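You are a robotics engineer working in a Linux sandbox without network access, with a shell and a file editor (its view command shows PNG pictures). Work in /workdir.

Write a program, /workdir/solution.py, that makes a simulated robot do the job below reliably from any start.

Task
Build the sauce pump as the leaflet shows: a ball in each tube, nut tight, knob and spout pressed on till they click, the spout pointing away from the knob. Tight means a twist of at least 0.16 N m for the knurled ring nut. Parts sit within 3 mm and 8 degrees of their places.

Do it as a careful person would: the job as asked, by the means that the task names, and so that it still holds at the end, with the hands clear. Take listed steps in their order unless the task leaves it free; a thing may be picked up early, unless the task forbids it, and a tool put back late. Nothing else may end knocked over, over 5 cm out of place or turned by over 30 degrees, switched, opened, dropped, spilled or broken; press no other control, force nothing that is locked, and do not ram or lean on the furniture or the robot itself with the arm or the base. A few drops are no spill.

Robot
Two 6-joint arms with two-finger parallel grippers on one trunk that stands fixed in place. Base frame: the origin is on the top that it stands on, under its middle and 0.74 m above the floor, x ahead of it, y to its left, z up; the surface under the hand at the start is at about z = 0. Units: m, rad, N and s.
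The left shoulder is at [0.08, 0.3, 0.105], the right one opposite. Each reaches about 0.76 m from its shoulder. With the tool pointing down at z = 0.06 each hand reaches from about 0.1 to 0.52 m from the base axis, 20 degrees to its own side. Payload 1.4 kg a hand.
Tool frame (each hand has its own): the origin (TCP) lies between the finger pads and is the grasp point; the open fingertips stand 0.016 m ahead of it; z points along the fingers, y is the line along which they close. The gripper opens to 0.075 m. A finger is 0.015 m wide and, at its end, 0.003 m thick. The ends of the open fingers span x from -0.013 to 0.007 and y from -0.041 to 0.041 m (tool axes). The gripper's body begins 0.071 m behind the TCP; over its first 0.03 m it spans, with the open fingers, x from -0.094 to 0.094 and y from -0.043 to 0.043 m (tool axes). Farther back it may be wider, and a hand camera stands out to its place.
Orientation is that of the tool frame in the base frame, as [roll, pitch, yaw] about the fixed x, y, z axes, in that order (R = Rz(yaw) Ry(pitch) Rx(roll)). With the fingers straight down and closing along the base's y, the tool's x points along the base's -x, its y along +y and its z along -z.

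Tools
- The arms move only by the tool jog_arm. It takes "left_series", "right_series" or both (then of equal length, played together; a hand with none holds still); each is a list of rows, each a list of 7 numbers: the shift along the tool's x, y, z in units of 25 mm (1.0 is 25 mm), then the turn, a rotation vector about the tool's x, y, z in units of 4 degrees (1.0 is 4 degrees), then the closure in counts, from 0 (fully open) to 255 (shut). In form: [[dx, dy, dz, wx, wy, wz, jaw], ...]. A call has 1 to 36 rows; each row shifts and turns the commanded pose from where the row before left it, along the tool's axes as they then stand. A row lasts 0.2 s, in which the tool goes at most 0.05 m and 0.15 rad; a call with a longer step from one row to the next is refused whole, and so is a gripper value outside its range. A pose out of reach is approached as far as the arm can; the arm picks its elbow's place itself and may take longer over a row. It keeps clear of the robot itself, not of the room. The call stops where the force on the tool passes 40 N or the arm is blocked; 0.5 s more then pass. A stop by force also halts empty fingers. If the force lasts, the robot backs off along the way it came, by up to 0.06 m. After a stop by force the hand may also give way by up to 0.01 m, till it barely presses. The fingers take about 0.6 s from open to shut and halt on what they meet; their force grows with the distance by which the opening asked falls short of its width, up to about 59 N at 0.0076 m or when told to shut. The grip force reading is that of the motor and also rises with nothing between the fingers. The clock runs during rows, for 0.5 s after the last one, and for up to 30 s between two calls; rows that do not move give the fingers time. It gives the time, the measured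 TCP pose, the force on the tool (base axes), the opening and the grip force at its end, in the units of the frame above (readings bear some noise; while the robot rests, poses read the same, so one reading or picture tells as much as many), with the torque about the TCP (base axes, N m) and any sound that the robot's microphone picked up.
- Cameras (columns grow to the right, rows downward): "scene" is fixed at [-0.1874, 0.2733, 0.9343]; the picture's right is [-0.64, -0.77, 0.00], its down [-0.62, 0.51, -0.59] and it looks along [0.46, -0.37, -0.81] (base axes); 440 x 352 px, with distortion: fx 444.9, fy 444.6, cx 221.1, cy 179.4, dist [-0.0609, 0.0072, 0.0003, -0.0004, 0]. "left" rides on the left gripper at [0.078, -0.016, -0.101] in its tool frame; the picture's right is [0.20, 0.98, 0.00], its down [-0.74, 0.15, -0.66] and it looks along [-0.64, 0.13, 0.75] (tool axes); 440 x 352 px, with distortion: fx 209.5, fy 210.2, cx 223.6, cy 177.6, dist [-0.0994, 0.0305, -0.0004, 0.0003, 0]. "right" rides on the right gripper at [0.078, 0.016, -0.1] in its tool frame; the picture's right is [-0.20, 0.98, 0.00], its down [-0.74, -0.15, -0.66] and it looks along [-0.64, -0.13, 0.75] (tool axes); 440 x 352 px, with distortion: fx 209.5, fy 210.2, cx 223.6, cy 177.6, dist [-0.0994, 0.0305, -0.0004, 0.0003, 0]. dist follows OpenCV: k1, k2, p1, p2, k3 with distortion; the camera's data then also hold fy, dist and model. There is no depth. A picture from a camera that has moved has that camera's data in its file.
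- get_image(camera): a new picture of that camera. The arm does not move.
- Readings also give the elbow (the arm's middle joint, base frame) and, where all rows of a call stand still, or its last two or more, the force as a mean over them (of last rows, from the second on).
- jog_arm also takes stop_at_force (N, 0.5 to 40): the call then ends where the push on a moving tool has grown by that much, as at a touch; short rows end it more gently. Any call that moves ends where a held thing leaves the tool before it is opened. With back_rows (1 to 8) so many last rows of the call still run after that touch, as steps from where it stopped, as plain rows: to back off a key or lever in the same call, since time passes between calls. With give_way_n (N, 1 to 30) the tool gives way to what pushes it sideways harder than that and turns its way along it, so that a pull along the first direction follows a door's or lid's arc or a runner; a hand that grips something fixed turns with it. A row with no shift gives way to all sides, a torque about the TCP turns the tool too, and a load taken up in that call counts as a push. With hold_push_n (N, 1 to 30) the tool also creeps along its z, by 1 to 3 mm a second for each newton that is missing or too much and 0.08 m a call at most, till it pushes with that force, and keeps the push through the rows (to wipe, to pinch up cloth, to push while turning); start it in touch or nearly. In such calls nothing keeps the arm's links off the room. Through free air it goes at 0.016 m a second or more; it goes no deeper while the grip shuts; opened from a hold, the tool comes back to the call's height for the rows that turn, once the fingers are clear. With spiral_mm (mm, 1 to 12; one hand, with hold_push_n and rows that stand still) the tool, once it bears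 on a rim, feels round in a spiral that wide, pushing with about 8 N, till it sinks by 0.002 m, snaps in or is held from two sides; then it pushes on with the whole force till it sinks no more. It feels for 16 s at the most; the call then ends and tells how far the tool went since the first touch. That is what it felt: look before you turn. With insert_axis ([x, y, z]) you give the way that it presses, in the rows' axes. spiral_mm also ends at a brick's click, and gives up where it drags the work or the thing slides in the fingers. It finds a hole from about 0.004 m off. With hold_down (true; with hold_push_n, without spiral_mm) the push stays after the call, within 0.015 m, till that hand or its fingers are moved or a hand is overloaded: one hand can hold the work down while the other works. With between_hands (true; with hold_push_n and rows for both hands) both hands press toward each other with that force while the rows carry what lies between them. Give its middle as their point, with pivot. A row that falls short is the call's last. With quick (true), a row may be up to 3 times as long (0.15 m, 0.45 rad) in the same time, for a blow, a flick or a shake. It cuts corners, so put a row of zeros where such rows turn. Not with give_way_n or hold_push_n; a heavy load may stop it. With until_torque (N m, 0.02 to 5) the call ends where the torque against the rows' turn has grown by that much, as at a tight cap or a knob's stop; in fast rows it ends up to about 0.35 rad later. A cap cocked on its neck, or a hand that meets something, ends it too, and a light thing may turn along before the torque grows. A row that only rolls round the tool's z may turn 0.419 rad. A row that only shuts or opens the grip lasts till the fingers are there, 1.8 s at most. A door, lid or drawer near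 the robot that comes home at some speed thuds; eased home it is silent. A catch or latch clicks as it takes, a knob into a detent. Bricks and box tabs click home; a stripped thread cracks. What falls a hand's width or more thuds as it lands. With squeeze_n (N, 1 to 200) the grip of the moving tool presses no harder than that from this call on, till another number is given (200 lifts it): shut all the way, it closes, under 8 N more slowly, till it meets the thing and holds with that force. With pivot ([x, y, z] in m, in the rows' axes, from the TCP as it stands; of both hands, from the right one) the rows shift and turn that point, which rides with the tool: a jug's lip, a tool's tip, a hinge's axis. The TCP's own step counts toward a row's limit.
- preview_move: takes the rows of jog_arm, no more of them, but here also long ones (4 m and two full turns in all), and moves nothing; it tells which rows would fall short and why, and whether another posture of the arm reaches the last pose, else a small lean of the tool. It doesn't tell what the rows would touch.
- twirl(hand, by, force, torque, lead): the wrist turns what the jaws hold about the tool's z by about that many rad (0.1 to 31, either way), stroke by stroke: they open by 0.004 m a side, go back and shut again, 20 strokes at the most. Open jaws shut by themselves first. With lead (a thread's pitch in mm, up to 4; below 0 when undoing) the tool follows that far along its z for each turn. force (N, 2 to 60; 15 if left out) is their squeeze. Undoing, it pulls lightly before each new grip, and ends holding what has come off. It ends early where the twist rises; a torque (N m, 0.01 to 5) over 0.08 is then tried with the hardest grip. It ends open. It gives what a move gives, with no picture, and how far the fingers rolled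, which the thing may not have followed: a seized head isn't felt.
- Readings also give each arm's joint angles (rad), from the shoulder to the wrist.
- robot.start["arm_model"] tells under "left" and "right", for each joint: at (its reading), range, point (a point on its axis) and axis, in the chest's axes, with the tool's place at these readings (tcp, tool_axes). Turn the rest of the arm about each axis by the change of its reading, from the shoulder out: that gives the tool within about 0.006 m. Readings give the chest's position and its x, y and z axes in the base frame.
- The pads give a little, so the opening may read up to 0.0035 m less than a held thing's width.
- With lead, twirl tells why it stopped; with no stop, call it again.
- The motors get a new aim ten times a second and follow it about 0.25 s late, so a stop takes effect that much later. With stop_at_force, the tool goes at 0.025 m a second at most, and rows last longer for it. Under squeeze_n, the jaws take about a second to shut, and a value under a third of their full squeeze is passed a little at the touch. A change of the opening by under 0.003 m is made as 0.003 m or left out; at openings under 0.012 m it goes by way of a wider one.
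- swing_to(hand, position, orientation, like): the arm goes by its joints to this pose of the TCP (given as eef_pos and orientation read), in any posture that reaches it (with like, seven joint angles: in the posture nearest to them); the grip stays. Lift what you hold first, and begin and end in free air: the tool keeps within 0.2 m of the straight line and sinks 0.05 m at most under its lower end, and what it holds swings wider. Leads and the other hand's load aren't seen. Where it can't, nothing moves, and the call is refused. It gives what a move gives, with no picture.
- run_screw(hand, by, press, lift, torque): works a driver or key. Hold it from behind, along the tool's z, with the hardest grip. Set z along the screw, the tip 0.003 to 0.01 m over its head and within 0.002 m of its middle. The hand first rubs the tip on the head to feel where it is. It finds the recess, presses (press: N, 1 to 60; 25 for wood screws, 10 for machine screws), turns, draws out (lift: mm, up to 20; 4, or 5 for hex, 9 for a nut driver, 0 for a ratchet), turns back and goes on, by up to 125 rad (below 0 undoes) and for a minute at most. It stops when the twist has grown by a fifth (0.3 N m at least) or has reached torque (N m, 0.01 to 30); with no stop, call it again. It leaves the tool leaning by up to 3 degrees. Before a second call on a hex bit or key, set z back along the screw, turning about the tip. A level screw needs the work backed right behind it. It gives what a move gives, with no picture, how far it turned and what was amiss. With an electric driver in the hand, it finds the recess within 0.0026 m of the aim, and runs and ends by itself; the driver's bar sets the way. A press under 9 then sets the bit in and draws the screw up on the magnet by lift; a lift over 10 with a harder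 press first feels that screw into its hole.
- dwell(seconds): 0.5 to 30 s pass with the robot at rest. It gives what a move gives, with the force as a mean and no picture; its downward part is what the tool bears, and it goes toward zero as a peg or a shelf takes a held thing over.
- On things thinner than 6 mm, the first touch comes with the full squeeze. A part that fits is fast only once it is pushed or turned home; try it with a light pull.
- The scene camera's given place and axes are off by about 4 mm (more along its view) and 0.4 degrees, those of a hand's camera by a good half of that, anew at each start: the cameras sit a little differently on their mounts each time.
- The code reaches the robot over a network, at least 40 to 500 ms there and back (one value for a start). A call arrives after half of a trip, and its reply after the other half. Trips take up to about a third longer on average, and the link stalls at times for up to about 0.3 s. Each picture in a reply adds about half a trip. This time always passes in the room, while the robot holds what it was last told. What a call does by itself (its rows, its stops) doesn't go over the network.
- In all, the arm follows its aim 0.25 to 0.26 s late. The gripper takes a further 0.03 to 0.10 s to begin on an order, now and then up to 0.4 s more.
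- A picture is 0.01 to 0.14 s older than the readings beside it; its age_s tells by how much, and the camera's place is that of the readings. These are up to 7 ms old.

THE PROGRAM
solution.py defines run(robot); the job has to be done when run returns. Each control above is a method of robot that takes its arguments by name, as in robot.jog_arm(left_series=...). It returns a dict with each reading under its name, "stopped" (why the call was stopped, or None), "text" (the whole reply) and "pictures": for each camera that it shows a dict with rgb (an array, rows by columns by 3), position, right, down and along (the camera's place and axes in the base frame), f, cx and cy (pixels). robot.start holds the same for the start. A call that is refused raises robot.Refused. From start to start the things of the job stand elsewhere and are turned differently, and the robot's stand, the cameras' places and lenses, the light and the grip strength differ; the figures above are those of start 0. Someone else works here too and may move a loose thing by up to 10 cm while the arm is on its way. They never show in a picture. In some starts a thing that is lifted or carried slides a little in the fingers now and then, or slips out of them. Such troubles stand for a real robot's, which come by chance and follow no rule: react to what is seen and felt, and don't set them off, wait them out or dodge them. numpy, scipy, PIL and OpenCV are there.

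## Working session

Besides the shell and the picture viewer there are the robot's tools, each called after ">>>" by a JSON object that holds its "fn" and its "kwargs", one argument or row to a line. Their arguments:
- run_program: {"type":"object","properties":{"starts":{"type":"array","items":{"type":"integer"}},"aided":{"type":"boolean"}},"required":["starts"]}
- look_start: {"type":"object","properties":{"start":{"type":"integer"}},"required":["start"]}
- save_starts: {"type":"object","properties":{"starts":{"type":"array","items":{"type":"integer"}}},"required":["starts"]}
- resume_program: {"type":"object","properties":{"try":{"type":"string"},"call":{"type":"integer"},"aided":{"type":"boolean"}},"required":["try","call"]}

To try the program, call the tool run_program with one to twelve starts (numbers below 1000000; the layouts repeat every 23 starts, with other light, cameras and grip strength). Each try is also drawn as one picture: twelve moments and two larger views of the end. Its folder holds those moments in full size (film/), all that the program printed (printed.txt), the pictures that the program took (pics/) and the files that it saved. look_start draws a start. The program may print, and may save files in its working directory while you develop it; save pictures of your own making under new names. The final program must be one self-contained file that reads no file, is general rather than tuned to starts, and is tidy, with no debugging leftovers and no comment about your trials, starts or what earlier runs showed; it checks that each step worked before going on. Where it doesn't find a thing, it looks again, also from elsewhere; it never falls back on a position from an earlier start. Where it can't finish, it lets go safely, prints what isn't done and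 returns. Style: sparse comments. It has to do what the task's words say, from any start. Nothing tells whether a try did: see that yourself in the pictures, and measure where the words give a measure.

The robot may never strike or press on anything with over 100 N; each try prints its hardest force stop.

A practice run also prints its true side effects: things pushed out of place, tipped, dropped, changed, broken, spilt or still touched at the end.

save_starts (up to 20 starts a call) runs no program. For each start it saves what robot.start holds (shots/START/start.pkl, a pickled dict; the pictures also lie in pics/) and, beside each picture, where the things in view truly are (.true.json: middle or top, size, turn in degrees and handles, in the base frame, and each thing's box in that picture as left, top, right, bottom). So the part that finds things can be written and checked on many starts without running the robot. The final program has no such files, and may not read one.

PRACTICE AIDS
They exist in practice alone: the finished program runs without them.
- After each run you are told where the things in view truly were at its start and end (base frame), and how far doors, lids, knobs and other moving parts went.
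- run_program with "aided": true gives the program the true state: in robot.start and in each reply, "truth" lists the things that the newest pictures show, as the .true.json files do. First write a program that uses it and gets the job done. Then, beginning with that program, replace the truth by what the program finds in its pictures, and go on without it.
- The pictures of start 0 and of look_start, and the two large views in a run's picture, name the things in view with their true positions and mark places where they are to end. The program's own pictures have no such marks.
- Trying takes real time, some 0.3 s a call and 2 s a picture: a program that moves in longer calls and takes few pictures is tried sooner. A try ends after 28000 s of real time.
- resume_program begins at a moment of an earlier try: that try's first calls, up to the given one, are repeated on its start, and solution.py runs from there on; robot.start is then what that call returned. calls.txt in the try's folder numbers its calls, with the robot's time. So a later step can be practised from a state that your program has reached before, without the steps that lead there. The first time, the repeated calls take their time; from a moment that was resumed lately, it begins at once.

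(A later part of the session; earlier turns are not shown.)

```bash
cd /workdir && sed -n 291,540p src/85_hands.py
```

```text
            self.built[0].missed_in = None
        return pushed

    def unsettle(self):
        """Allows for the crock having been pushed a little, with all that is in it."""
        self.loosen(self.pump(), [0.001, 0.001, 0, 0, 0, 0.015])
        for thing in self.pump()[1:]:
            self.loosen([thing], [0.0004, 0.0004, 0.0002, 0.004, 0.004, 0.006 * (not thing.kind.lathed)])
        for thing in self.pump()[2:]:
            for x in LID_HOLES if thing.kind is LID else [0]:
                self.tie(thing, put(thing.T, np.array([x, 0, 0])), self.built[1])

    def tie(self, thing, P, body, play=0.0012):
        """Makes use of the point P of a thing being on the axis of one of the body's tubes."""
        x, _, z = put(inv(body.T), P)
        Q = put(body.T, np.array([BIG_TUBE if x < 0 else SMALL_TUBE, 0, z]))
        A = lever(P - thing.T[:3, 3]) @ self.slopes(thing) - lever(Q - body.T[:3, 3]) @ self.slopes(body)
        self.update(A[:2], np.eye(2) / play ** 2, (Q - P)[:2] / play ** 2)

    def watch(self, place):
        """Stops the work if a thing is missing that may now be in the way at this place."""
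        for thing in self.things:
            if thing.missed_in and size((thing.T[:3, 3] - place)[:2]) < 0.25:
                raise Trouble(f"the {thing.kind.name} has moved")

    def go_to(self, arm, T):
        self.park(self.other(arm))
        self.intent = arm, arm.solve(T)
        self.travel(arm, self.intent[1])

    def come_over(self, arm, thing, T, opening):
        arm.jaw, planned = 255 * (1 - opening / OPEN), thing.T
        self.go_to(arm, T)
        if not self.sight(arm, thing) and thing not in self.built:
            thing.miss(self.views[-1])
        self.watch(planned[:3, 3])
        if size(gap(planned, thing.T)[:3]) > 0.008:
            raise Trouble(f"the {thing.kind.name} is not quite where it was")

    def pick(self, arm, thing, G, hold, opening):
        self.come_over(arm, thing, thing.T @ G @ shift(z=-HOVER), opening)
        if self.obstacles(arm)(arm.solve(thing.T @ G)[None], opening, tips=0.008)[0] < -0.002:
            raise Trouble(f"there is no room to grip the {thing.kind.name}")
        self.touch_up(arm, thing, lambda: thing.T @ G @ shift(z=-0.022), 0.002)
        self.touch_up(arm, thing, lambda: thing.T @ G, 0.0013)
        posts = np.vstack([put(t.T, t.kind.points) for t in self.built]) - thing.T[:3, 3]
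        self.grip(arm, thing, G, hold)
        for board in self.all_of(BOARD):
            self.loosen([board], np.multiply(resting(0.001, 0.006), size(board.T[:3, 3] - thing.lay[:3, 3]) < 0.17))
        arm.trail = []
        arm.drive(arm.line(over(arm.frames(arm.goal)[3], posts[size(posts[:, :2]) < 0.015, 2].max(initial=0.02) + 0.01), 0.008))
        arm.trail = []
        self.check_hold(arm)

    def touch_up(self, arm, thing, goal, tolerance):
        """Goes to a pose near the thing, till a look from there agrees."""
        for _ in range(3):
            arm.reach(goal(), tolerance)
            if thing.hand is None:
                self.look(arm, thing)
                thing.missed_in = None
            else:
                self.check_hold(arm)
            self.watch(arm.tool()[:3, 3])
            if size(gap(arm.tool(), goal())[:3]) < 1.4 * tolerance:
                break

    def grip(self, arm, thing, G, hold):
        tool = arm.tool()
        arm.set_jaw(0, thing.kind.squeeze)
        if abs(arm.width - hold.width + 0.0015) > 0.004:
            self.release(arm, hold.width + 0.02)
            thing.missed_in = self.views[-1]
            raise Trouble(f"the fingers missed the {thing.kind.name}")
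        meant = inv(G) @ hold.frame
        T = nudge(meant, gap(meant, inv(tool) @ thing.T @ hold.frame) * [1, 0, 1, 0, 1, 0]) @ inv(hold.frame)
        thing.lay, thing.hand, thing.hold, thing.contact, arm.held = thing.T, arm, hold, meant[:3, 3], thing
        droop = 0.01 + 0.3 * thing.kind.mass * (thing not in self.built)
        spans = [0.0012, 0.0003, 0.0012] + [0 if thing.kind is BALL else turn for turn in (droop, droop + 0.02, droop)]
        self.reset(thing, T, spans, thing.contact)

    def has_hold(self, arm):
        return arm.width > max(arm.held.hold.width - 0.007, 0.0006)

    def check_hold(self, arm):
        if not self.has_hold(arm):
            raise Trouble(f"the {arm.held.kind.name} has slipped out")
        self.sight(arm, arm.held)

    def release(self, arm, opening):
        thing = arm.held
        if thing is not None:
            T, thing.hand, arm.held = thing.where(), None, None
            self.reset(thing, T, np.repeat([0.002, 0.03 * (thing.kind is not BALL)], 3))
            arm.bias = arm.bias / 2
        arm.set_jaw(opening)

    def withdraw(self, arm, far=HOVER):
        """Backs the open hand off along its fingers, as far as the arm can."""
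        start = arm.frames(arm.goal)[3]
        path = arm.solve(start @ shift(z=-np.arange(0.01, far + 0.005, 0.01)))
        path = path[np.cumprod(leeway(path) > 0) > 0]
        if len(path):
            arm.drive(path)
        arm.trail = []

    def aligned(self, arm, seat, index, height):
        """The tool's pose that has the held thing so high over its seat."""
        thing, T = arm.held, seat.poses()[index]
        if seat.guide is not None:
            top = put(seat.guide.T, 2 * seat.guide.kind.shape.middle)
            T = shift(*(top - T[:3, 3])[:2] * np.clip(height / seat.entry, 0, 1)) @ T
        return shift(*seat.aside, height) @ T @ inv(thing.T)

    def check_seat(self, arm, seat, index):
        """Looks at the held thing and at what it goes into. Tells whether the view shows that it is there."""
        self.check_hold(arm)
        planned = seat.poses()[index]
        if seat.base is not None and self.follow_pump() and size(gap(planned, seat.poses()[index])[:3]) > 0.012:
            raise Trouble("the crock is not quite where it was")
        self.watch(planned[:3, 3])
        return seat.base is None or self.share(self.views[-1], self.pump())[0] > 0.22

    def lower(self, arm, seat, index):
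        """Brings the held thing over its seat, feels it into the fit and lets it down."""
        seat.aside, crock = np.zeros(2), self.built[0]
        for last in (False, True):
            self.go_to(arm, self.aligned(arm, seat, index, seat.clear + 0.012))
            if self.check_seat(arm, seat, index) or last:
                break
            self.look_over(crock, crock.T)
            self.follow_pump()
            self.watch(crock.T[:3, 3])
        if seat.clear > seat.entry + 0.01:
            self.touch_up(arm, arm.held, lambda: self.aligned(arm, seat, index, seat.clear + 0.006), 0.002)
        for hop in HOPS:
            seat.aside = about(2, yaw(arm.tool()))[:2, :2] @ hop
            self.touch_up(arm, arm.held, lambda: self.aligned(arm, seat, index, seat.entry + 0.005), seat.tolerance)
            if self.sink(arm, seat, index, max(seat.entry - 0.007, 0), 0.003) and self.sink(arm, seat, index, 0, 0.006):
                return
            arm.drive(arm.line(self.aligned(arm, seat, index, seat.entry + 0.008), 0.005), shake=1.0)
            self.unsettle()
            self.check_seat(arm, seat, index)
        raise Trouble(f"the {arm.held.kind.name} does not go in")

    def height(self, arm, seat, index):
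        return arm.held.where()[2, 3] - seat.poses()[index][2, 3]

    def sink(self, arm, seat, index, to, slack):
        """Lets the held thing down to a height over its seat, and wiggles it where it catches."""
        for wiggle in WIGGLES + [None]:
            left = self.height(arm, seat, index)
            while left > to + 0.001:
                heights = np.linspace(left, max(to, left - 0.016), 7)[1:]
                arm.drive(arm.solve(np.array([self.aligned(arm, seat, index, h) for h in heights])), shake=1.5)
                left = self.height(arm, seat, index)
                if heights[-1] == to or left > heights[-1] + 0.007:
                    break
            if left < to + slack or (not seat.entry and left < 0.006):
                return True
            if wiggle and seat.entry:
                self.wiggle(arm, self.aligned(arm, seat, index, left - 0.001), *wiggle)
        return False

    def wiggle(self, arm, T, radius, tilt, twist, push):
        """Circles, rocks and twists the held thing about its foot under a light push, till it drops."""
        foot, height = shift(*put(T @ arm.held.T, 0.006 * UP)), arm.held.where()[2, 3]
        a, swell = np.linspace(0, 3 * np.pi, 18), np.sin(np.linspace(0.3, np.pi, 18)) ** 0.5
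        ring, small = swell * [np.cos(a), np.sin(a)], min((0.06 / arm.held.kind.shape.radius) ** 2, 1)
        x = np.c_[radius * ring.T, 0 * a, small * tilt * ring.T, small * twist * swell * np.sin(a * 4 / 3)]
        path = arm.solve(nudge(foot, x) @ inv(foot) @ T)
        for part in np.array_split(path[leeway(path) > -0.03], 2):
            if len(part) and arm.held.where()[2, 3] > height - 0.007:
                arm.drive(part, arm.effort(part, -push * UP, arm.held.T[:3, 3]), shake=1.5)

    def bring(self, thing, seat):
        """Takes a thing to its seat, by way of the table if it needs another grip, and keeps hold of it there."""
        for legs in range(8):
            arm, G, hold, opening, to, index = self.plan(thing, seat, 6 + legs if thing.hand is None else 20)
            if thing.hand is None:
                self.pick(arm, thing, G, hold, opening)
                continue
            self.lower(arm, to, index)
            if to is seat:
                return arm, index
            self.leave(arm)
            self.watch(thing.T[:3, 3])
        raise Trouble(f"the {thing.kind.name} does not come into a good grip")

    def put_down(self, arm):
        thing = arm.held
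        grasp = Grasps(inv(thing.T)[None], [thing.hold], 0)
        for fall, rest in itertools.product((0, 0.004, 0.008, 0.015), self.rests_for(thing)[::-1]):
            spare = self.spare_places(thing, over(rest, fall))
            cost, index, _ = self.best_place(arm, thing, spare, grasp, np.zeros(1), 0.015)
            if np.isfinite(cost):
                self.lower(arm, spare, index)
                return self.leave(arm)
        raise Trouble(f"there is no room for the {thing.kind.name}")

    def leave(self, arm):
        """Lets go of a thing that has been set on the table."""
        thing = arm.held
        self.release(arm, thing.hold.width + 0.02)
        self.withdraw(arm)
        self.rest(thing, over(thing.T, -put(thing.T, thing.kind.corners)[:, 2].min()), 0.003)
        if not self.sight(arm, thing):
            thing.miss(self.views[-1])

    def swivel(self, arm, angle):
        """Turns the held thing about its upright axis."""
        axis, turns = shift(*arm.held.where()[:3, 3]), np.linspace(0, angle, int(abs(angle) / 0.07) + 2)[1:]
        path = arm.solve(axis @ about(2, turns) @ inv(axis) @ arm.frames(arm.goal)[3])
        if (leeway(path) < -0.02).any():
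            raise Trouble(f"the {arm.name} arm does not reach")
        arm.drive(path, shake=1.0)

    def stroke(self, arm, path, twist):
        """Turns along the path, pressing lightly, till the twist is high. Tells whether it was, and how far it got."""
        lead, done, width = arm.effort(path, -5 * UP, np.zeros(3)), 0, arm.width
        while done < len(path) - 1 and twist <= TIGHT and arm.width > width - 0.002:
            part = slice(done + 1, done + (2 if twist > 0.2 else 4))
            arm.drive(path[part], lead[part])
            done, twist = done + len(path[part]), arm.twist
        arm.drive(arm.q)
        return twist > TIGHT, done

    def clicked(self):
        return any(sound in arm.heard for arm in self.arms for sound in ("snap", "click"))

    def press(self, arm):
        """Pushes the held thing straight down, ever harder, till it clicks."""
        start, point, force = arm.frames(arm.goal)[3], arm.held.T[:3, 3], 0
        while force < 38 and not self.clicked():
            force += 3
            path = arm.solve(over(start, np.full(4, put(arm.tool(), point)[2] - put(start, point)[2])))
            arm.drive(path, arm.effort(path, -force * UP, point), shake=1.0)
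        path = np.linspace(arm.goal, arm.solve(over(start, -0.002)), 6)
        arm.drive(path, arm.effort(path, np.outer(np.linspace(-force, 0, 6), UP), point))
```

```bash
cd /workdir && cat src/80_find.py
```

```text
# ---------------------------------------------------------------- finding things

CELLS = grid(np.arange(-0.1, 0.95, 0.02), np.arange(-0.9, 0.9, 0.02), [0])
PROP = Shape([block((-215, -96, 0), (215, 110, 5)), block((-215, 50, 255), (215, 60, 265))], step=10)
FIXTURES = [(Shape([skin], step=8), np.eye(4)) for skin in (
    lathe([(60, 0), (60, 55)]), lathe([(46, 0), (46, 100)]), lathe([(34, 0), (34, 300)], -20),
    *(block((20, y - 104, 0), (100, y + 104, 14)) for y in (-300, 300)),
    *(lathe([(45, 0), (45, 120)], 60, y) for y in (-300, 300)))]


def tint(view, table, colour):
    """How well each pixel has the colour, judged against the table's."""
    if colour == "steel":
        return view.matte / np.float32(255)
    if colour == "mirror":
        halos = cv2.dilate(view.glints, cv2.getStructuringElement(cv2.MORPH_ELLIPSE, (7, 7)))
        return np.clip((halos - 0.15) / 0.25, view.matte / np.float32(255), 1)
    red, light, blue = np.moveaxis(chroma(cv2.GaussianBlur(view.rgb, (0, 0), 0.8)) - table, -1, 0)

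    def near(r, b):
        return np.exp(-((red - r) ** 2 + (blue - b) ** 2) / 0.009)

    if colour == "red":
        return np.clip((red - 0.5) / 0.3, 0, 1)
    return near(*TAN) if colour == "tan" else near(0.11, 0.15) * np.clip((light + 0.2) / 0.3, 0, 1)


class Clues:
    """The edges and colours of a view that no known thing explains."""

    def __init__(self, view, kind, things, table):
        self.view, self.kind = view, kind
        taken, back = np.uint8(~view.free), inv(view.T)
        known = [(t.kind.shape, t.where()) for t in things if t.kind is not BOARD or kind is CROCK]
        for shape, T in view.others + FIXTURES + known + [(PROP, t.T) for t in things if t.kind is LEAFLET]:
            view.cover(taken, put(back @ T, shape.P), 3)
        rims = np.zeros_like(taken)
        for T in (t.T for t in things if t.kind is BOARD):
            uv = view.project(put(T, BOARD.shape.P[view.visible_edges(BOARD.shape, T, [])]))
            for spot in np.round(uv[view.sees(uv)]).astype(int).tolist():
                cv2.circle(rims, spot, 2, 1, -1)
        self.open = np.float32(taken == 0)
        self.tint = np.float32(tint(view, table, kind.colour) * self.open)
        self.field = np.float32(view.edge_field(kind.shape.layer) * (self.open * (rims == 0))[..., None])

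    def spots(self, heights):
        """Points at some of these heights that lie on the edges of coloured patches."""
        weights = (size(self.field) ** 2 * cv2.dilate(self.tint, np.ones((3, 3))) ** 2).ravel().astype(float) + 1e-12
        heights = heights[:int(5 * weights.sum()) + 1]
        pixel = RANDOM.choice(len(weights), len(heights), p=weights / weights.sum())
        rays = self.view.rays(np.c_[pixel % self.open.shape[1], pixel // self.open.shape[1]])
        far = (heights - self.view.T[2, 3]) / rays[:, 2]
        return (self.view.T[:3, 3] + rays * far[:, None])[(far > 0) & (far < 0.45 + 4 * self.kind.shape.radius)]

    def vote(self, P):
        uv = self.view.project(P)
        return pick(cv2.dilate(self.tint, np.ones((3, 3))) - 0.4 * self.open, uv)[:, 0] * self.view.sees(uv)

    def worth(self, T):
        """How much the view can tell of the kind at the poses T."""
        middle = put(inv(self.view.T) @ T, self.kind.shape.middle)
        inside = (abs(self.view.lens(middle) - [220, 125]) < [220, 125] + 200 * self.kind.shape.radius / size(middle)[:, None])
        return inside.all(1) * np.minimum((0.27 + 2 * self.kind.shape.radius) / size(middle), 1.15) ** 2

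    def rate(self, T, blur, points=48):
        """Over the samples of each pose: the share that shows, and the sums of edge and of colour found."""
        kind, M = self.kind, inv(self.view.T) @ T
        directions, index = np.unique(((inv(M)[:, :3, 3] - kind.shape.middle) @ DIRECTIONS.T).argmax(1), return_inverse=True)
        samples = np.array([kind.aspect(d)[:, :points] for d in directions])[index]
        edge, ahead, face, halo = np.moveaxis(self.view.lens(put(np.float32(M)[:, None], samples)), 1, 0)
        along = size(ahead - edge)
        along /= along.sum(1, keepdims=True) + 1e-9
        field = cv2.GaussianBlur(self.field, (0, 0), blur) * max(blur, 1.3)
        found = np.clip(-(pick(field, edge) * doubled(unit(ahead - edge))).sum(2), -0.5, 1)
        shown = pick(self.open, edge)[..., 0] * along
        smooth = cv2.GaussianBlur(self.tint - 0.5 * self.open, (0, 0), blur / 2)
        colour = (pick(smooth, face) - 0.6 * (pick(smooth, halo) + 0.5 * pick(self.open, halo))).mean((1, 2))
        return shown.sum(1), (found * along).sum(1), colour


def merit(clues, T, blur, points=48):
    total, weight = np.zeros(len(T)), np.full(len(T), 0.5)
    for clue in clues:
        worth = clue.worth(T)
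        i = np.flatnonzero(worth > 0.15)
        if len(i):
            shown, edge, colour = clue.rate(T[i], blur, points)
            total[i] += worth[i] * (edge - 0.25 * shown + 0.9 * colour)
            weight[i] += worth[i] * shown
    return total / np.sqrt(weight * (weight + 2))


def distinct(T, score, keep, apart, each):
    """The best poses, with at most so many of them in any one cell."""
    order = np.argsort(-score)[:40 * keep]
    cell = np.round(T[order, :2, 3] / apart) @ [1, 1000]
    rank = np.tril(cell[:, None] == cell).sum(1)
    return order[rank <= each][:keep]


class Scout(Room):
    """Looks for the things."""

    def __init__(self, robot):
        super().__init__(robot)
        self.views, self.table, self.rim = [], {}, None

    def on_table(self, P):
        far = np.min([size(P[..., :2] - [0.06, 0.3 * arm.side]) for arm in self.arms], 0)
        inside = (P[..., :2] @ self.rim[:, :2].T + self.rim[:, 2]).max(-1) < -0.01
        for leaflet in self.all_of(LEAFLET):
            inside &= (self.before_wall(P) > 0.175) | (abs((P - leaflet.T[:3, 3]) @ leaflet.T[:3, 0]) > 0.24)
        return inside & (far > 0.08) & (size(P[..., :2]) > 0.068) & (P[..., 0] > 0.02) & (self.before_wall(P) > 0.08)

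    def note_table(self):
        """Learns the table's colour in each camera, and from that how far the table goes."""
        middle = (abs(CELLS[:, :2] - [0.3, 0]) < [0.2, 0.45]).all(1)
        seen = [(v, v.sees(v.project(CELLS)) & (size(CELLS - v.T[:3, 3]) < 0.9), chroma(pick(v.rgb, v.project(CELLS))))
                for v in self.views]
        for arm in {v.arm for v in self.views}:
            self.table[arm] = np.median(np.vstack([c[ok & middle] for v, ok, c in seen if v.arm is arm]), 0)
        votes = sum(ok * np.where(size((c - self.table[v.arm])[:, ::2]) < 0.07, 1, -1) for v, ok, c in seen)
        top = cv2.morphologyEx(np.uint8(votes > 0).reshape(len(np.unique(CELLS[:, 0])), -1), cv2.MORPH_OPEN, np.ones((3, 3)))
        self.rim = ConvexHull(CELLS[(top.ravel() > 0) | middle, :2]).equations

    def part_from_ground(self, views):
        for board in self.all_of(BOARD):
            for view in views:
                view.part_from_ground(self.table[view.arm], board.T)

    def hunt(self, kind, views, skip, near, count, finest):
        """The likeliest poses of a kind in the views, best first, each with its merit."""
        known = [t for t in self.things if t is not skip and not t.missed_in]
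        clues = [Clues(view, kind, known, self.table[view.arm]) for view in views]
        boards = [t.T for t in known if t.kind is BOARD]
        taken = cKDTree(np.vstack([TRUNK[:1, :2]] + [put(t.where(), t.kind.points)[:, :2] for t in known if t.kind is not BOARD]))
        odds = np.array([0.5] + [0.5 / (len(kind.rests) - 1)] * (len(kind.rests) - 1) if len(kind.rests) > 1 else [1])

        def grounded(T, lift):
            middle = put(T, kind.shape.middle)
            inside = sum(([0.12, 0.065] - abs(put(inv(B), middle)[:, :2])).min(1) for B in boards) - (not boards)
            lift = np.clip(lift, 0.01 * (inside > kind.shape.radius), 0.016 * (inside > -0.015) * (kind.shape.radius < 0.07))
            T[:, 2, 3] += lift - put(T, kind.corners)[..., 2].min(1) * (kind is not LEAFLET) - T[:, 2, 3] * (kind is LEAFLET)
            return T, lift

        def allowed(T):
            middle = put(T, kind.shape.middle)
            for crock in (t.T for t in known if t.kind is CROCK):
                middle[(abs(put(inv(crock), middle)[:, :2]) < [0.072, 0.047]).all(1)] = 0
            for board in boards * (kind is BALL):
                middle[(size(put(inv(board), middle)[:, None, :2] * 1000 - PEGS[:, :2]) < PEGS[:, 2] + 4).any(1)] = 0
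            good = self.on_table(middle) & (taken.query(middle[:, :2], distance_upper_bound=0.01)[0] > 0.0055 * kind.lathed)
            return good & (near is None or size(middle[:, :2] - near[0][:2]) < near[1])

        rest = RANDOM.choice(len(odds), count, p=odds)
        T = about(2, RANDOM.uniform(0, 2 * np.pi, count)) @ kind.rests[rest]
        T = nudge(T, RANDOM.normal(size=(count, 6)) * kind.wobble[rest, None] * [0, 0, 0, 1, 1, 0])
        T[:, 2, 3] = -put(T, kind.corners)[..., 2].min(1)
        P = put(T, RANDOM.choice(kind.shape.P, (count, 1)))[:, 0]
        spots = np.vstack([clue.spots(P[:, 2] + 0.01 * RANDOM.integers(2, size=count) * bool(boards)) for clue in clues])
        spots = spots[self.on_table(spots) & (near is None or size(spots[:, :2] - near[0][:2]) < near[1] + kind.shape.radius)]
        votes = np.maximum(sum(clue.vote(spots) for clue in clues), 0) ** 2 if len(spots) else np.zeros(1)
        if not votes.any():
            return []
        spots, order = RANDOM.choice(spots, count, p=votes / votes.sum()), np.argsort(P[:, 2])
        i = order[np.searchsorted(P[order, 2], spots[:, 2] - RANDOM.uniform(0, 0.01, count)).clip(0, count - 1)]
        i = np.where(RANDOM.random(count) < 0.3, np.arange(count), i)
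        (T, lift), rest = grounded(shift(*(spots - P[i])[:, :2].T) @ T[i], RANDOM.choice([0, 0.01], count)), rest[i]
        coarsest = float(np.clip(kind.shape.radius * 70, 1.3, 7))
        for stage, keep in enumerate((150, 80, 50, 30, 20, 5)):
            blur = coarsest * (finest / coarsest) ** (stage / 5)
            score = merit(clues, T, blur, 24 if stage == 0 else 48) - 10 * ~allowed(T)
            best = distinct(T, score, keep, 0.03, max(keep // 6, 1))
            if keep == 5:
                return [(score[i], T[i], kind.wobble[rest[i]]) for i in best]
            i = np.r_[best, RANDOM.choice(best, 1000)]
            step = RANDOM.normal(size=(len(i), 6)) * blur * 0.0016 * RANDOM.uniform(0.3, 1, (len(i), 1))
            step[:len(best)] = 0
            step[:, 3:] /= kind.shape.radius * 0.7
            step[:, 3:5] *= kind.wobble[rest[i], None] > 0
            centre = shift(*kind.shape.middle)
            (T, lift), rest = grounded(nudge(T[i] @ centre, step) @ inv(centre), lift[i] + step[:, 2]), rest[i]

    def confirm(self, kind, T, wobble, views, skip=None, spread=0.0):
        """Fits a pose that the hunt gave. Returns the share of the outline found, its length, and the fitted pose."""
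        others = [(t.kind.shape, t.where()) for t in self.things if t is not skip and not t.missed_in]
        hull = put(T, kind.hull)
        views = sorted(views, key=lambda v: -v.sees(v.project(hull)).mean() / size(hull.mean(0) - v.T[:3, 3]) ** 2)[:5]
        turn = 0.003 / kind.shape.radius
        spans = np.r_[[0.003 + spread / 4] * 3, [turn * (wobble > 0) + 0.001 + spread] * 2, turn + spread]
        own = doubt(T, spans, hull.mean(0))
        camera = [doubt(T, np.repeat([0.0007, 0.002], 3), v.T[:3, 3]) for v in views]
        S = np.kron(np.ones((len(views),) * 2), own) + block_diag(*camera)
        x, _, _, support, length, _ = fit([(v, kind.shape, T, others) for v in views], S)
        return support @ length / (length.sum() + 1e-9), length.sum(), nudge(T, length @ x / (length.sum() + 1e-9))

    def best_guess(self, kind, views, skip=None, near=None, spread=0.0, count=8000):
        """Merit, share of the outline found, pose and wobble of the best find."""
        finds = [(0.0, 0.0, None, 0.0)]
        for score, T, wobble in self.hunt(kind, views, skip, near, count, 3 if spread else 1.2)[:3]:
            support, length, fitted = self.confirm(kind, T, wobble, views, skip, spread)
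            if score > 0.02 and length > 30:
                finds.append((score, support, T if spread else fitted, wobble))
        return max(finds, key=lambda find: find[0] + find[1])

    def rest(self, thing, T, across):
        """Takes a thing to lie on the table or the board, at about T."""
        kind = thing.kind
        if size(T[:3, 3] - thing.T[:3, 3]) > 0.01:
            thing.blind_spots = []
        if kind.lathed and kind.flips and T[2, 2] < 0:
            T = T @ about(0, np.pi) @ shift(z=-2 * kind.shape.middle[2])
        turn = 0.0 if kind.lathed else across / kind.shape.radius
        if lean(T) < 0.12:
            raised = kind is not BOARD and (T[2, 3] > 0.005 or self.ground(T[:3, 3], -0.004) > 0)
            T = shift(T[0, 3], T[1, 3], 0.01 * raised) @ about(2, yaw(T))
            spans = resting(across, turn) if kind.shape.radius > 0.035 else [across, across, 0.001, 0.01, 0.01, 0]
            self.reset(thing, T, spans)
        else:
            self.reset(thing, T, np.repeat([across, across / kind.shape.radius], 3), put(T, kind.shape.middle))

    def lose(self, thing):
        """Takes a thing off the table in mind, to be hunted for near where it was."""
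        self.reset(thing, shift(*thing.T[:2, 3], -1), resting(0))
        thing.missed_in = self.views[-1]

    def look(self, arm, focus=None):
        """Takes a picture and measures all that shows in it. Tells whether the thing in focus is there."""
        view = self.photograph(arm)
        self.part_from_ground([view])
        if arm.held is not None:
            self.loosen([arm.held], [0.0003, 0.0001, 0.0003, 0.005, 0.01, 0.005], np.zeros(3))
        apart = [t for t in self.things if t is focus or t.hand is not None]
        seen = self.observe(view, [t for t in self.things if t not in apart])
        for thing in apart:
            seen.update(self.observe(view, [thing]))
        if focus is not None and focus.hand is None and focus not in self.built:
            turn = 0.08 * (not focus.kind.lathed)
            spans = resting(0.005, turn) if lean(focus.T) < 0.12 else np.repeat([0.004, 0.08], 3)
            if self.refit(view, [focus], spans, put(focus.T, focus.kind.shape.middle)):
                seen[focus] = True
        for board in self.all_of(BOARD):
            share, length = self.share(view, [board])
            if share < BOARD.least and length > 300 and self.refit(view, [board], resting(0.004, 0.04)):
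                seen[board] = True
        verdicts = {t: there for t, there in seen.items() if t.hand is None and t.kind is not LEAFLET and t not in self.built}
        share, length = self.share(view, self.pump())
        if length > 200 and any(t in seen for t in self.built):
            verdicts[self.built[0]] = share > 0.22
        for thing, there in verdicts.items():
            if there:
                thing.missed_in = None
            else:
                thing.miss(view)
        self.views = self.views[-39:] + [view]
        return seen.get(focus)

    def pump(self):
        """The crock and all that rides in it."""
        return [thing for thing in self.built if thing.hand is None]

    def coverage(self, view, cameras, cells):
        """How well cameras like that of the view, at these poses, show the cells."""
        Q, eye = put(inv(cameras), cells), cameras[..., None, :3, 3]
        good = view.sees(view.lens(Q)) * np.minimum(0.27 / np.maximum(Q[..., 2], 0.01), 1) ** 2
        for crock in self.all_of(CROCK):
            for z in (0.03, 0.07, CROCK_TOP):
                P = put(inv(crock.T), cells + (eye - cells) * z / eye[..., 2:])
                good = good * ((abs(P[..., :2]) > [0.08, 0.055]).any(-1) | (cells[:, 2] > 0.1))
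        return good * np.minimum(unit(eye - cells)[..., 2] / 0.75, 1) ** 2

    def look_at(self, cells, need, near=0.24, far=0.4, arms=None, focus=None):
        """Moves to where the cells show best, as weighted by their need, and looks."""
        options = []
        for arm in arms or [a for a in self.arms if a.usable]:
            q, cameras = self.outlooks(arm, cells[RANDOM.choice(len(cells), 300, p=need / need.sum())], near, far, 8000)
            high = np.flatnonzero(arm.frames(q)[3][:, 2, 3] > TALLEST + 0.04)[:300]
            gain = self.coverage(arm.first_view, cameras[high], cells) @ need
            gain *= 1 if arm.held is None else 0.01 / max(arm.held.kind.shape.radius, 0.02)
            gain *= (1 if arm.parked else 1.3) / (1 + 0.4 * size((q[high] - arm.q) * SWEEP))
            order = np.argsort(-gain)
            i = self.first_clear(arm, q[high[order]], 0.02, TALLEST)
            if i is not None:
                options.append((gain[order[i]], arm, q[high[order[i]]]))
        if not options:
            raise Trouble("no camera gets a view")
        _, arm, q = max(options, key=lambda option: option[0])
        self.park(self.other(arm))
        self.travel(arm, q)
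        return self.look(arm, focus)

    def look_over(self, thing, T):
        """Looks from a new side at the place of a thing at T."""
        corners, radius = put(T, thing.kind.corners), thing.kind.shape.radius
        return self.look_at(corners, np.ones(len(corners)), 0.2 + radius, 0.3 + radius, focus=thing)

    def explore(self, views, near=None, arms=None):
        """Looks at what the views have shown least of."""
        cells = CELLS[self.on_table(CELLS) & (self.before_wall(CELLS) > 0.15)]
        reach = np.min([size(cells[:, :2] - [0.06, 0.3 * a.side]) for a in arms or self.arms], 0)
        need = np.where((reach < 0.58) & (abs(cells[:, 1] + 0.12) < 0.54) & (cells[:, 0] > 0.07), 1, 0.05)
        if near is not None:
            need = np.exp(-(size(cells[:, :2] - near[0][:2]) / near[1]) ** 2)
        for view in views:
            need = need * (1 - 0.6 * self.coverage(view, view.T, cells))
        most = np.argsort(-need)[:600]
        self.look_at(cells[most], need[most] + 1e-9, arms=arms)

    def locate(self, thing, since, near=None, tries=12):
        """Finds a loose thing in the views from the given one on, with more of them till it is sure."""
        kind, eyed = thing.kind, []
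        for attempt in range(tries):
            views = self.views[self.views.index(since) if since in self.views else 0:]
            score, support, T, _ = self.best_guess(kind, views, thing, near, count=5000 if kind.lathed else 10000)
            sureness = score + support - kind.least
            looks = sum(T is not None and size(put(T, kind.shape.middle) - P) < 0.008 for P in eyed)
            if support > kind.least + 0.03 and sureness > (0.42, 0.33, 0.25)[min(looks, 2)] * (1.3 if kind is BALL else 1):
                self.rest(thing, T, 0.003)
                thing.missed_in = None
                if kind in (LID, BOARD):
                    self.turn_about(thing, views)
                return
            with contextlib.suppress(Trouble):
                if sureness > 0.1 and looks < 3 and attempt % 4 < 3:
                    eyed.append(put(T, kind.shape.middle))
                    self.look_over(thing, T)
                else:
                    self.explore(views, near)
            if near is not None and attempt > 2:
                near = near[0], near[1] * 1.3
        raise Trouble(f"the {kind.name} is not to be found")

    def landmark(self, kind, views):
        """Finds a large thing in a single view, for which the arm need not be calibrated."""
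        def amount(view):
            below = view.rays(grid(np.arange(2, ROWS, 5), np.arange(2, 440, 5))[:, ::-1])[:, 2] < -0.3
            return Clues(view, kind, self.things, self.table[view.arm]).tint[2::5, 2::5].ravel() @ below

        finds = [self.best_guess(kind, [view], spread=0.04, count=5000) for view in sorted(views, key=amount)[-7:]]
        finds = [(score * support ** 2, T) for score, support, T, _ in finds if score > 0.1 and support > 0.45]
        if finds:
            weights, T = (np.array(part) for part in zip(*finds))
            apart = size(T[:, None, :2, 3] - T[:, :2, 3]) + 0.2 * abs(np.sin(yaw(T)[:, None] - yaw(T)))
            self.add(kind, T[(np.exp(-(apart / 0.05) ** 2) @ weights).argmax()], resting(0.025, 0.08))
        return bool(finds)

    def agreement(self, thing, T, views):
        """How many pixels of the outline the views would confirm if the thing lay at T, less those they would not."""
        others, total = [(t.kind.shape, t.where()) for t in self.things if t is not thing], 0.0
        for view in views:
            _, offset, weight, length = view.evidence(thing.kind.shape, T, view.visible_edges(thing.kind.shape, T, others), 2)
            total += weight @ np.exp(-(offset / 1.5) ** 2) - 0.2 * length
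        return total

    def turn_about(self, thing, views):
        """Settles which way round a nearly symmetric thing lies. Tells whether it had to be turned."""
        turned = thing.T @ about(2, np.pi)
        wrong = self.agreement(thing, turned, views) > self.agreement(thing, thing.T, views)
        if wrong:
            thing.T = turned
        return wrong

    def look_round(self, arm):
        for heading, tilt in ((0, 0.8), (0.6, 0.8), (1.1, 0.6)):
            q = self.stance(arm, heading, tilt)
            if self.first_clear(arm, q[None], 0.02, TALLEST) is not None:
                with contextlib.suppress(Trouble):
                    self.travel(arm, q)
                    self.views.append(self.photograph(arm))
                    if arm.first_view is None:
                        arm.first_view, arm.usable = self.views[-1], True
                        self.sight_fingers(arm.first_view)
        self.note_table()

    def survey(self):
        left, right = self.arms
        for arm in self.arms:
            self.park(arm)
        self.things, self.views = [], []
        self.unlearn()
        self.look_round(left)
        self.landmark(LEAFLET, self.views)
        self.park(left)
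        self.look_round(right)
        for arm, count in ((right, 8), (left, 4)):
            for _ in range(count * arm.usable):
                with contextlib.suppress(Trouble):
                    self.explore(self.views, arms=[arm])
        self.note_table()
        self.chart()

    def chart(self):
        for kind in (BOARD, LEAFLET):
            if not self.all_of(kind) and not self.landmark(kind, self.views):
                raise Trouble(f"the {kind.name} is not to be found")
        self.calibrate(self.views)
        self.part_from_ground(self.views)
        for kind in (CROCK, KNOB, LID):
            score, support, T, _ = self.best_guess(kind, self.views)
            if score > 0.3 and support > kind.least:
                self.rest(self.add(kind, T, resting(0)), T, 0.003)
        for _ in range(2):
            self.calibrate(self.views)
            if not any([self.turn_about(t, self.views) for t in self.things if t.kind in (BOARD, LID)]):
                break
        self.note_table()
        self.part_from_ground(self.views)
        self.things = self.things[:2]
        for kind in (CROCK, KNOB, LID, BODY, PLUNGER, NUT, COLLAR, COLLAR, SPOUT, SPRING, BALL, BALL):
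            self.locate(self.add(kind, shift(z=-1), resting(0)), None)
            if kind in (LID, NUT):
                self.review(self.views)
        crock = self.all_of(CROCK)[0]
        with contextlib.suppress(Trouble):
            self.look_over(crock, crock.T)
```

```bash
cd /workdir && cat src/60_belief.py src/70_room.py
```

```text
# ---------------------------------------------------------------- what is known

def doubt(T, spans, point=None):
    """The covariance of a nudge of T, from spans along and about the axes through a point."""
    G = np.eye(6) if point is None else lever(T[:3, 3] - point)
    return G @ np.diag(np.square(spans)) @ G.T


def resting(across, turn=0.0):
    return [across, across, 0.0002, 0.002, 0.002, turn]


class Belief:
    """A Kalman filter over the errors of both arms and the poses of all things."""

    def __init__(self, robot):
        self.robot, self.things, self.built = robot, [], []
        self.arms = [Arm(robot, "left"), Arm(robot, "right")]
        self.slots = {arm: np.arange(len(DOUBT)) + k * len(DOUBT) for k, arm in enumerate(self.arms)}
        self.P = np.diag(np.tile(DOUBT, 2) ** 2)
        for arm in self.arms:
            self.update(self.arm_slopes(arm)[0][:3], np.eye(3) / 0.005 ** 2, np.zeros(3))
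        self.unlearned = self.P.copy()

    def other(self, arm):
        return self.arms[arm is self.arms[0]]

    def add(self, kind, T, spans):
        thing = Thing(kind, T)
        self.slots[thing] = np.arange(6) + len(self.P)
        self.P = np.pad(self.P, (0, 6))
        self.things.append(thing)
        self.reset(thing, T, spans)
        return thing

    def reset(self, thing, T, spans, point=None):
        i = self.slots[thing]
        thing.T, self.P[i], self.P[:, i] = T, 0, 0
        self.P[np.ix_(i, i)] = doubt(T, spans, point)

    def loosen(self, things, spans, point=None):
        """Allows for the things having moved as one."""
        point = things[0].T[:3, 3] if point is None else point
        i = np.concatenate([self.slots[t] for t in things])
        G = np.vstack([lever(t.T[:3, 3] - point) for t in things])
        self.P[np.ix_(i, i)] += G @ np.diag(np.square(spans)) @ G.T

    def snapshot(self):
        return self.P.copy(), [arm.errors.copy() for arm in self.arms], [thing.T for thing in self.things]

    def restore(self, snapshot):
        self.P, errors, poses = snapshot
        for arm, each in zip(self.arms, errors):
            arm.errors = each
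        for thing, T in zip(self.things, poses):
            thing.T = T

    def age(self, arm):
        """The errors that go with an arm's posture fade as it moves."""
        for name, far in (("drift", size(arm.travelled) / 0.8), ("slack", arm.travelled / 0.006)):
            i, keep = self.slots[arm][SLOT[name]], np.exp(-far) * np.ones(6)
            arm.errors[SLOT[name]] *= keep
            self.P[i] *= keep[:, None]
            self.P[:, i] *= keep
            self.P[i, i] += (1 - keep ** 2) * DOUBT[SLOT[name]] ** 2
        arm.travelled = np.zeros(6)

    def arm_slopes(self, arm):
        """How the state nudges an arm's tool and its camera."""
        errors = arm.errors + np.vstack([np.zeros(len(DOUBT)), np.eye(len(DOUBT)) * 1e-5])
        tool = arm.tool(errors)
        slopes = np.zeros((2, 6, len(self.P)))
        for A, T in zip(slopes, (tool, tool @ arm.eye(errors))):
            A[:, self.slots[arm]] = gap(T[0], T[1:]).T / 1e-5
        return slopes

    def slopes(self, thing):
        A = np.zeros((6, len(self.P)))
        if thing.hand is None:
            A[:, self.slots[thing]] = np.eye(6)
            return A
        R = thing.hand.tool()[:3, :3]
        A[:, self.slots[thing]] = np.kron(np.eye(2), R)
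        return A + lever(R @ thing.T[:3, 3]) @ self.arm_slopes(thing.hand)[0]

    def update(self, A, H, g):
        cross = self.P @ A.T
        gain = cross @ np.linalg.inv(np.eye(len(A)) + H @ A @ cross)
        self.P -= gain @ H @ cross.T
        self.P = (self.P + self.P.T) / 2
        x = gain @ g
        for arm in self.arms:
            arm.errors += x[self.slots[arm]]
        for thing in self.things:
            step, axis = x[self.slots[thing]], thing.T[:3, 2] * thing.kind.lathed
            thing.T = nudge(thing.T, np.r_[step[:3], step[3:] - axis * (axis @ step[3:])])

    def photograph(self, arm):
        reply = self.robot.get_image(camera=arm.name)
        picture = reply["pictures"][arm.name]
        arm.listen(reply)
        arm.now_at(joints(arm.side, seen_pose(picture) @ inv(arm.mount)))
        for each in self.arms:
            self.age(each)
        return View(picture, arm, self.other(arm).solids())

    def unlearn(self):
        self.P = np.pad(self.unlearned, (0, len(self.P) - len(self.unlearned)))
        for arm in self.arms:
            arm.errors = np.zeros(len(DOUBT))
            if arm.usable:
                self.sight_fingers(arm.first_view)

    def sight_fingers(self, view):
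        """Finds from the fingers' outlines how the camera sits on its mount."""
        arm, camera = view.arm, view.T
        pair = Shape([put(shift(y=T[1, 3] * 1000), rings) for rings, (_, T) in zip(FINGER_RINGS, view.fingers)])
        pair.sharp[:] = False
        view.T, view.free, others, view.others = arm.eye(), np.ones_like(view.free), view.others, []
        view.free[ROWS - 16:] = False
        A = np.zeros((6, len(self.P)))
        A[:, self.slots[arm][SLOT["mount"]]] = -lever(-view.T[:3, 3])
        _, H, g, support, _, _ = fit([(view, pair, np.eye(4), [])], A @ self.P @ A.T)
        if support[0] > 0.3:
            self.update(A, H[0], g[0])
        view.T, view.others = camera, others
        view.mask_fingers()

    def observe(self, view, things, sure=0):
        """Measures things in the arm's present view. Tells which are there and which are plainly not.

        If they are sure to be there, it takes the best of that many fits.
        """
        arm, solids = view.arm, {t: (t.kind.shape, t.where()) for t in self.things}
        view.T, view.found = arm.tool() @ arm.eye(), 0.0
        things = [t for t in things if view.sees(view.project(put(t.where(), t.kind.hull))).mean() > 0.1
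                  and (t.kind is not SPRING or t.hand is None or arm.parked)  # what shows through the coils misleads
                  and size(t.where()[:3, 3] - view.T[:3, 3]) < 0.25 + 12 * t.kind.shape.radius]
        if not things:
            return {}
        camera = self.arm_slopes(arm)[1]
        A = np.array([self.slopes(t) - lever(t.where()[:3, 3] - view.T[:3, 3]) @ camera for t in things])
        items = [(view, *solids[t], [solids[other] for other in solids if other is not t]) for t in things]
        fits = [fit(items, np.vstack(A) @ self.P @ np.vstack(A).T) for _ in range(max(sure, 1))]
        _, H, g, support, length, blur = max(fits, key=lambda each: (each[3] - 0.15) @ each[4])
        good = (support > [t.kind.least for t in things]) & (length > 20)
        if blur > 5 and not sure and (support * length)[good].sum() < 0.35 * length.sum() + 7 * blur:
            good[:] = False
        if good.any():
            self.update(np.vstack(A[good]), block_diag(*H[good]), g[good].ravel())
            view.T, view.found = arm.tool() @ arm.eye(), (support ** 2 * length)[good].sum()
        verdicts = {}
        for thing, ok, share, shown in zip(things, good, support, length):
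            view.shares[thing] = share, shown
            middle, radius = put(thing.where(), thing.kind.shape.middle), thing.kind.shape.radius
            far = size(middle - view.T[:3, 3])
            plain = shown > min(850 * radius / far, 300) and far < 0.28 + 2 * radius
            if thing.kind is BALL:
                plain = plain and view.glint(view.project(middle), view.f[0] * radius / far) < 0.3
            if ok or (plain and share < 0.5 * thing.kind.least):
                verdicts[thing] = bool(ok)
        return verdicts

    def share(self, view, things):
        """How much of the things' outlines the view has confirmed, and their length in pixels."""
        support, length = np.reshape([view.shares.get(thing, (0, 0)) for thing in things], (-1, 2)).T
        return support @ length / (length.sum() + 1e-9), length.sum()

    def refit(self, view, things, spans, point=None, margin=0.08, farthest=0.03):
        """Fits things anew as if they had moved as one, and keeps the outcome if it is clearly better."""
        before, kept, first, share = self.snapshot(), (dict(view.shares), view.T), things[0].T, self.share(view, things)[0]
        point = first[:3, 3] if point is None else point
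        self.loosen(things, spans, point)
        found = any(self.observe(view, things, 1 if share > 0.5 else 3).values())
        moved = size(put(things[0].T @ inv(first), point) - point)
        if found and moved < farthest and self.share(view, things)[0] > max(share + 0.08, things[0].kind.least + margin):
            return True
        self.restore(before)
        view.shares, view.T = kept
        return False

    def review(self, views):
        """Measures all things in earlier views."""
        for view in views:
            arm = view.arm
            now = arm.q, arm.way
            arm.now_at(view.q)
            arm.way = view.way
            self.age(arm)
            self.observe(view, self.things)
            arm.now_at(now[0])
            arm.way = now[1]

    def calibrate(self, views):
        """Fits the arms and the standing things anew to the views, in several orders, and keeps the best outcome."""
        outcomes, poses = [], [t.T for t in self.things]
        shown = np.array([sum(v.sees(v.project(put(t.T, t.kind.hull))).mean() for t in self.things) for v in views])
        for attempt in range(4):
            self.unlearn()
            for thing, T in zip(self.things, poses):
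                self.reset(thing, T, resting(0.02, 0.07 * (not thing.kind.lathed)))
            order = [views[i] for i in np.argsort(-shown * RANDOM.uniform(1 - 0.3 * attempt, 1, len(views)))]
            self.review(order)
            self.review([view for view in order if not view.found] + order[:4])
            outcomes.append((sum(view.found for view in views), self.snapshot()))
        self.restore(max(outcomes, key=lambda outcome: outcome[0])[1])
        self.review(views)


# ---------------------------------------------------------------- moving about

TRUNK = np.array([[0, 0, 0.01, 0.056], [0, 0, 0.035, 0.058], [0, 0, 0.07, 0.048]]
                 + [[0.022 - 0.3 * z, 0, z, 0.024] for z in np.arange(0.1, 0.66, 0.02)]
                 + [[-0.05, y * side, 0.02, 0.05] for y in (0.1, 0.15, 0.2, 0.25) for side in (-1, 1)]
                 + [[0.06, y + aside, 0.06 - 0.35 * abs(aside), 0.05] for y in (-0.3, 0.3) for aside in (-0.07, 0, 0.07)])
PARKING = (-0.4, 0, 0.4, 0.8)
TALLEST = 0.135


class Room(Belief):
    """Plans moves that keep clear of the things, the furniture and the robot."""

    def all_of(self, kind):
        return [t for t in self.things if t.kind is kind]

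    def before_wall(self, P):
        """How far the points are in front of the leaflet's prop, behind which nothing is known."""
        room = np.ones(P.shape[:-1])
        for leaflet in self.all_of(LEAFLET):
            room = 0.09 - (P - leaflet.T[:3, 3]) @ leaflet.T[:3, 1]
        return room

    def ground(self, P, margin=0.006):
        height = np.zeros(P.shape[:-1])
        for board in self.all_of(BOARD):
            height += 0.01 * (abs((P - board.T[:3, 3]) @ board.T[:3, :2]) < np.add([0.12, 0.065], margin)).all(-1)
        return height

    def obstacles(self, arm, moved=None, parked=False):
        """A function that gives the clearance of the arm and its load at rows of joint readings.

        moved: other poses for some of the things, or None for those that are to be left out.
        parked: whether the other arm will have been parked by then.
        """
        poses = {t: t.T for t in self.things if t.hand is None} | (moved or {})
        points = [put(T, t.kind.points) for t, T in poses.items() if T is not None]
        tree = cKDTree(np.vstack(points + [[[0, 0, -1]]]), balanced_tree=False)
        other = self.other(arm)
        posture = self.stance(other, PARKING[0]) if parked and other.usable and not other.parked else other.q
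        spheres, sizes, n = other.balls(posture, other.width)
        robot = np.vstack([TRUNK, np.c_[spheres, np.maximum(sizes, 0.01) + 0.03][np.r_[:n:9, n:len(sizes)]]])
        robot_tree = cKDTree(robot[:, :3])

        def clearance(q, opening=None, load=None, floor=0.0, tips=0.0):
            """floor: a height to stay above. tips: how much nearer to the ground the fingers may come."""
            centres, radii, fingers = arm.balls(q, max(arm.width, arm.opening()) if opening is None else opening)
            is_finger = np.arange(len(radii)) < fingers
            radii = radii + 0.005 * ~is_finger + 0.002 * (is_finger & (radii > 0.006))
            upper_arm = size(centres[:, -7:, None] - centres[:, None, [0, fingers // 2, -19, -15]]).min(1)
            shoulder = size(centres[:, :-14] - centres[:, -7:-6]) - radii[:-14] - 0.05
            folded = np.minimum((upper_arm - [0.08, 0.08, 0.08, 0.1]).min(1), shoulder.min(1))
            height = centres[..., 2] - np.maximum(self.ground(centres) - tips * is_finger, np.c_[floor] - tips)
            if load is not None:
                carried = put(arm.frames(q)[3], load)
                centres, radii = np.concatenate([carried, centres], 1), np.r_[np.full(len(load), 0.002), radii]
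                height = np.c_[carried[..., 2] - 0.5 * np.c_[floor], height]
            room = np.minimum(tree.query(centres, distance_upper_bound=0.08)[0], self.before_wall(centres))
            far, i = robot_tree.query(centres[:, :-7], 2, distance_upper_bound=0.15)
            far = (far - np.r_[robot[:, 3], 0][i]).min(2) - 0.008
            room[:, :-7] = np.minimum(room[:, :-7], np.minimum(far, height[:, :-7]))
            return np.minimum((room - radii).min(1), folded)

        return clearance

    def route(self, arm, goal):
        """The corners of a short free way through random postures. Away from its ends it stays above all parts."""
        clearance, load = self.obstacles(arm), arm.load()
        nodes = ends = np.array([arm.goal, goal])
        at_ends, tools = clearance(ends, load=load) - 0.002, arm.frames(ends)[3]
        lowest = put(tools, np.zeros((1, 3)) if load is None else load)[..., 2].min(1)

        def margins(q):
            """The clearance at each of the joint readings, unless their nearness to an end excuses it."""
            away = size((arm.frames(q)[3][:, None, :3, 3] - tools[:, :3, 3])[..., :2])
            room = clearance(q, load=load, floor=np.clip((lowest - 0.1 + 1.2 * away).min(1), 0, TALLEST - 0.01))
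            room[room >= (at_ends + 0.15 * size((q[:, None] - ends) * SWEEP)).min(1)] = np.inf
            return np.where(leeway(q) > min(0.02, leeway(ends).min() - 0.01), room, -1)

        def least(a, b):
            q = np.linspace(a, b, int(size((b - a) * SWEEP) / 0.012) + 4)
            rough = margins(q[np.r_[2:len(q):7, -3]]).min()
            return rough if rough < 0.008 else margins(q).min()

        tested = {}
        for stray, margin in ((0, 0.018), (0.12, 0.018), (0.25, 0.015), (0.45, 0.012), (0.3, 0.009), (0.8, 0.009), (0.2, 0.004)):
            mix = np.clip(RANDOM.uniform(-0.4, 1.4, (90, 1)), 0, 1)
            q = ends[0] + mix * (ends[1] - ends[0]) + stray * RANDOM.normal([0, -0.9, 0, 0, 0, 0], 0.7, (90, 6))
            if not stray:
                leaned = ends[:, None] - np.outer([0.12, 0.25, 0.45], [0, 1, 0, -0.2, 0, 0])
                steps = np.array([0.03, 0.07, 0.12])
                backed = np.hstack([shift(z=steps) @ tools[:, None], tools[:, None] @ shift(z=-steps[:2])])
                q = np.hstack([leaned, arm.solve(backed)]).reshape(-1, 6)
                q = q[np.isfinite(q).all(1)]
            nodes = np.vstack([nodes, q[margins(q) > margin][:18]])
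            cost = size((nodes[:, None] - nodes) * SWEEP) + 0.03
            for (a, b), room in tested.items():
                cost[a, b] = cost[b, a] = cost[a, b] * (room > margin)
            for _ in range(130):
                before, way = dijkstra(cost, indices=0, return_predecessors=True)[1], [1]
                if before[1] < 0:
                    break
                while way[0]:
                    way.insert(0, before[way[0]])
                for a, b in sorted(zip(way, way[1:]), key=min):
                    if (a, b) not in tested:
                        tested[a, b] = least(nodes[a], nodes[b])
                    if tested[a, b] <= margin:
                        cost[a, b] = cost[b, a] = 0
                        break
                else:
                    return nodes[way]
        raise Trouble(f"the {arm.name} arm finds no free way")

    def travel(self, arm, goal, settle=False):
        arm.aim_known &= abs(arm.bias).max() < 0.025
        arm.synchronise()
        corners, path = self.route(arm, goal), []
        speed = 1.0 if arm.held is None else 0.7
        for a, b in zip(corners, corners[1:]):
            rows = int(max(size((b - a) * SWEEP) / 0.05, size(b - a) / 0.15) / speed) + 1
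            t = np.linspace(0, 1, rows + 2)[1:]
            path.append(a + np.outer(t - np.sin(2 * np.pi * t) / 14, b - a))
        arm.parked, arm.bias = False, arm.bias / 2
        arm.trail = []
        try:
            arm.drive(np.vstack(path), settle=settle)
        finally:
            arm.trail = [arm.goal[None]]
        arm.synchronise()

    def park(self, arm):
        if arm.usable and not arm.parked:
            q = np.array([self.stance(arm, heading) for heading in PARKING])
            self.travel(arm, q[self.first_clear(arm, q, 0.03) or 0])
            arm.parked = True

    def outlooks(self, arm, targets, near, far, n=1500):
        """Random joint readings that put one of the targets into the clear part of the picture, and the cameras."""
        targets = targets[RANDOM.integers(len(targets), size=n)]
        heading = np.arctan2(targets[:, 1] - 0.3 * arm.side, targets[:, 0] - 0.06)
        a = RANDOM.uniform([-0.7, 1.6, -1, -2], [0.7, 3.3, 1, 2], (n, 4)).T
        camera = about(2, heading + a[0]) @ about(1, a[1]) @ about(0, a[2]) @ about(2, a[3]) @ arm.eye()
        spot = unit(RANDOM.uniform([-0.3, -0.6, 1], [0.3, -0.35, 1], (n, 3))) * RANDOM.uniform(near, far, (n, 1))
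        camera[:, :3, 3] = targets - (camera[:, :3, :3] @ spot[..., None])[..., 0]
        q = arm.solve(camera @ inv(arm.eye()), exact=False)
        good = leeway(q) > 0.06
        return q[good], camera[good]

    def first_clear(self, arm, q, margin, floor=0.0):
        """The index of the first of the joint readings that has this margin, with the other arm parked."""
        clearance = self.obstacles(arm, parked=True)
        for first in range(0, min(len(q), 200), 20):
            good = np.flatnonzero(clearance(q[first:first + 20], load=arm.load(), floor=floor) > margin)
            if len(good):
                return first + good[0]
        return None

    def stance(self, arm, heading, tilt=0.45, reach=0.2, height=0.25):
        """A posture with the hand drawn in over the arm's foot; a positive heading is toward the middle."""
        T = shift(0.06, 0.3 * arm.side) @ about(2, -arm.side * heading) @ shift(reach, 0, height) @ about(1, np.pi - tilt)
        return joints(arm.side, T)
```

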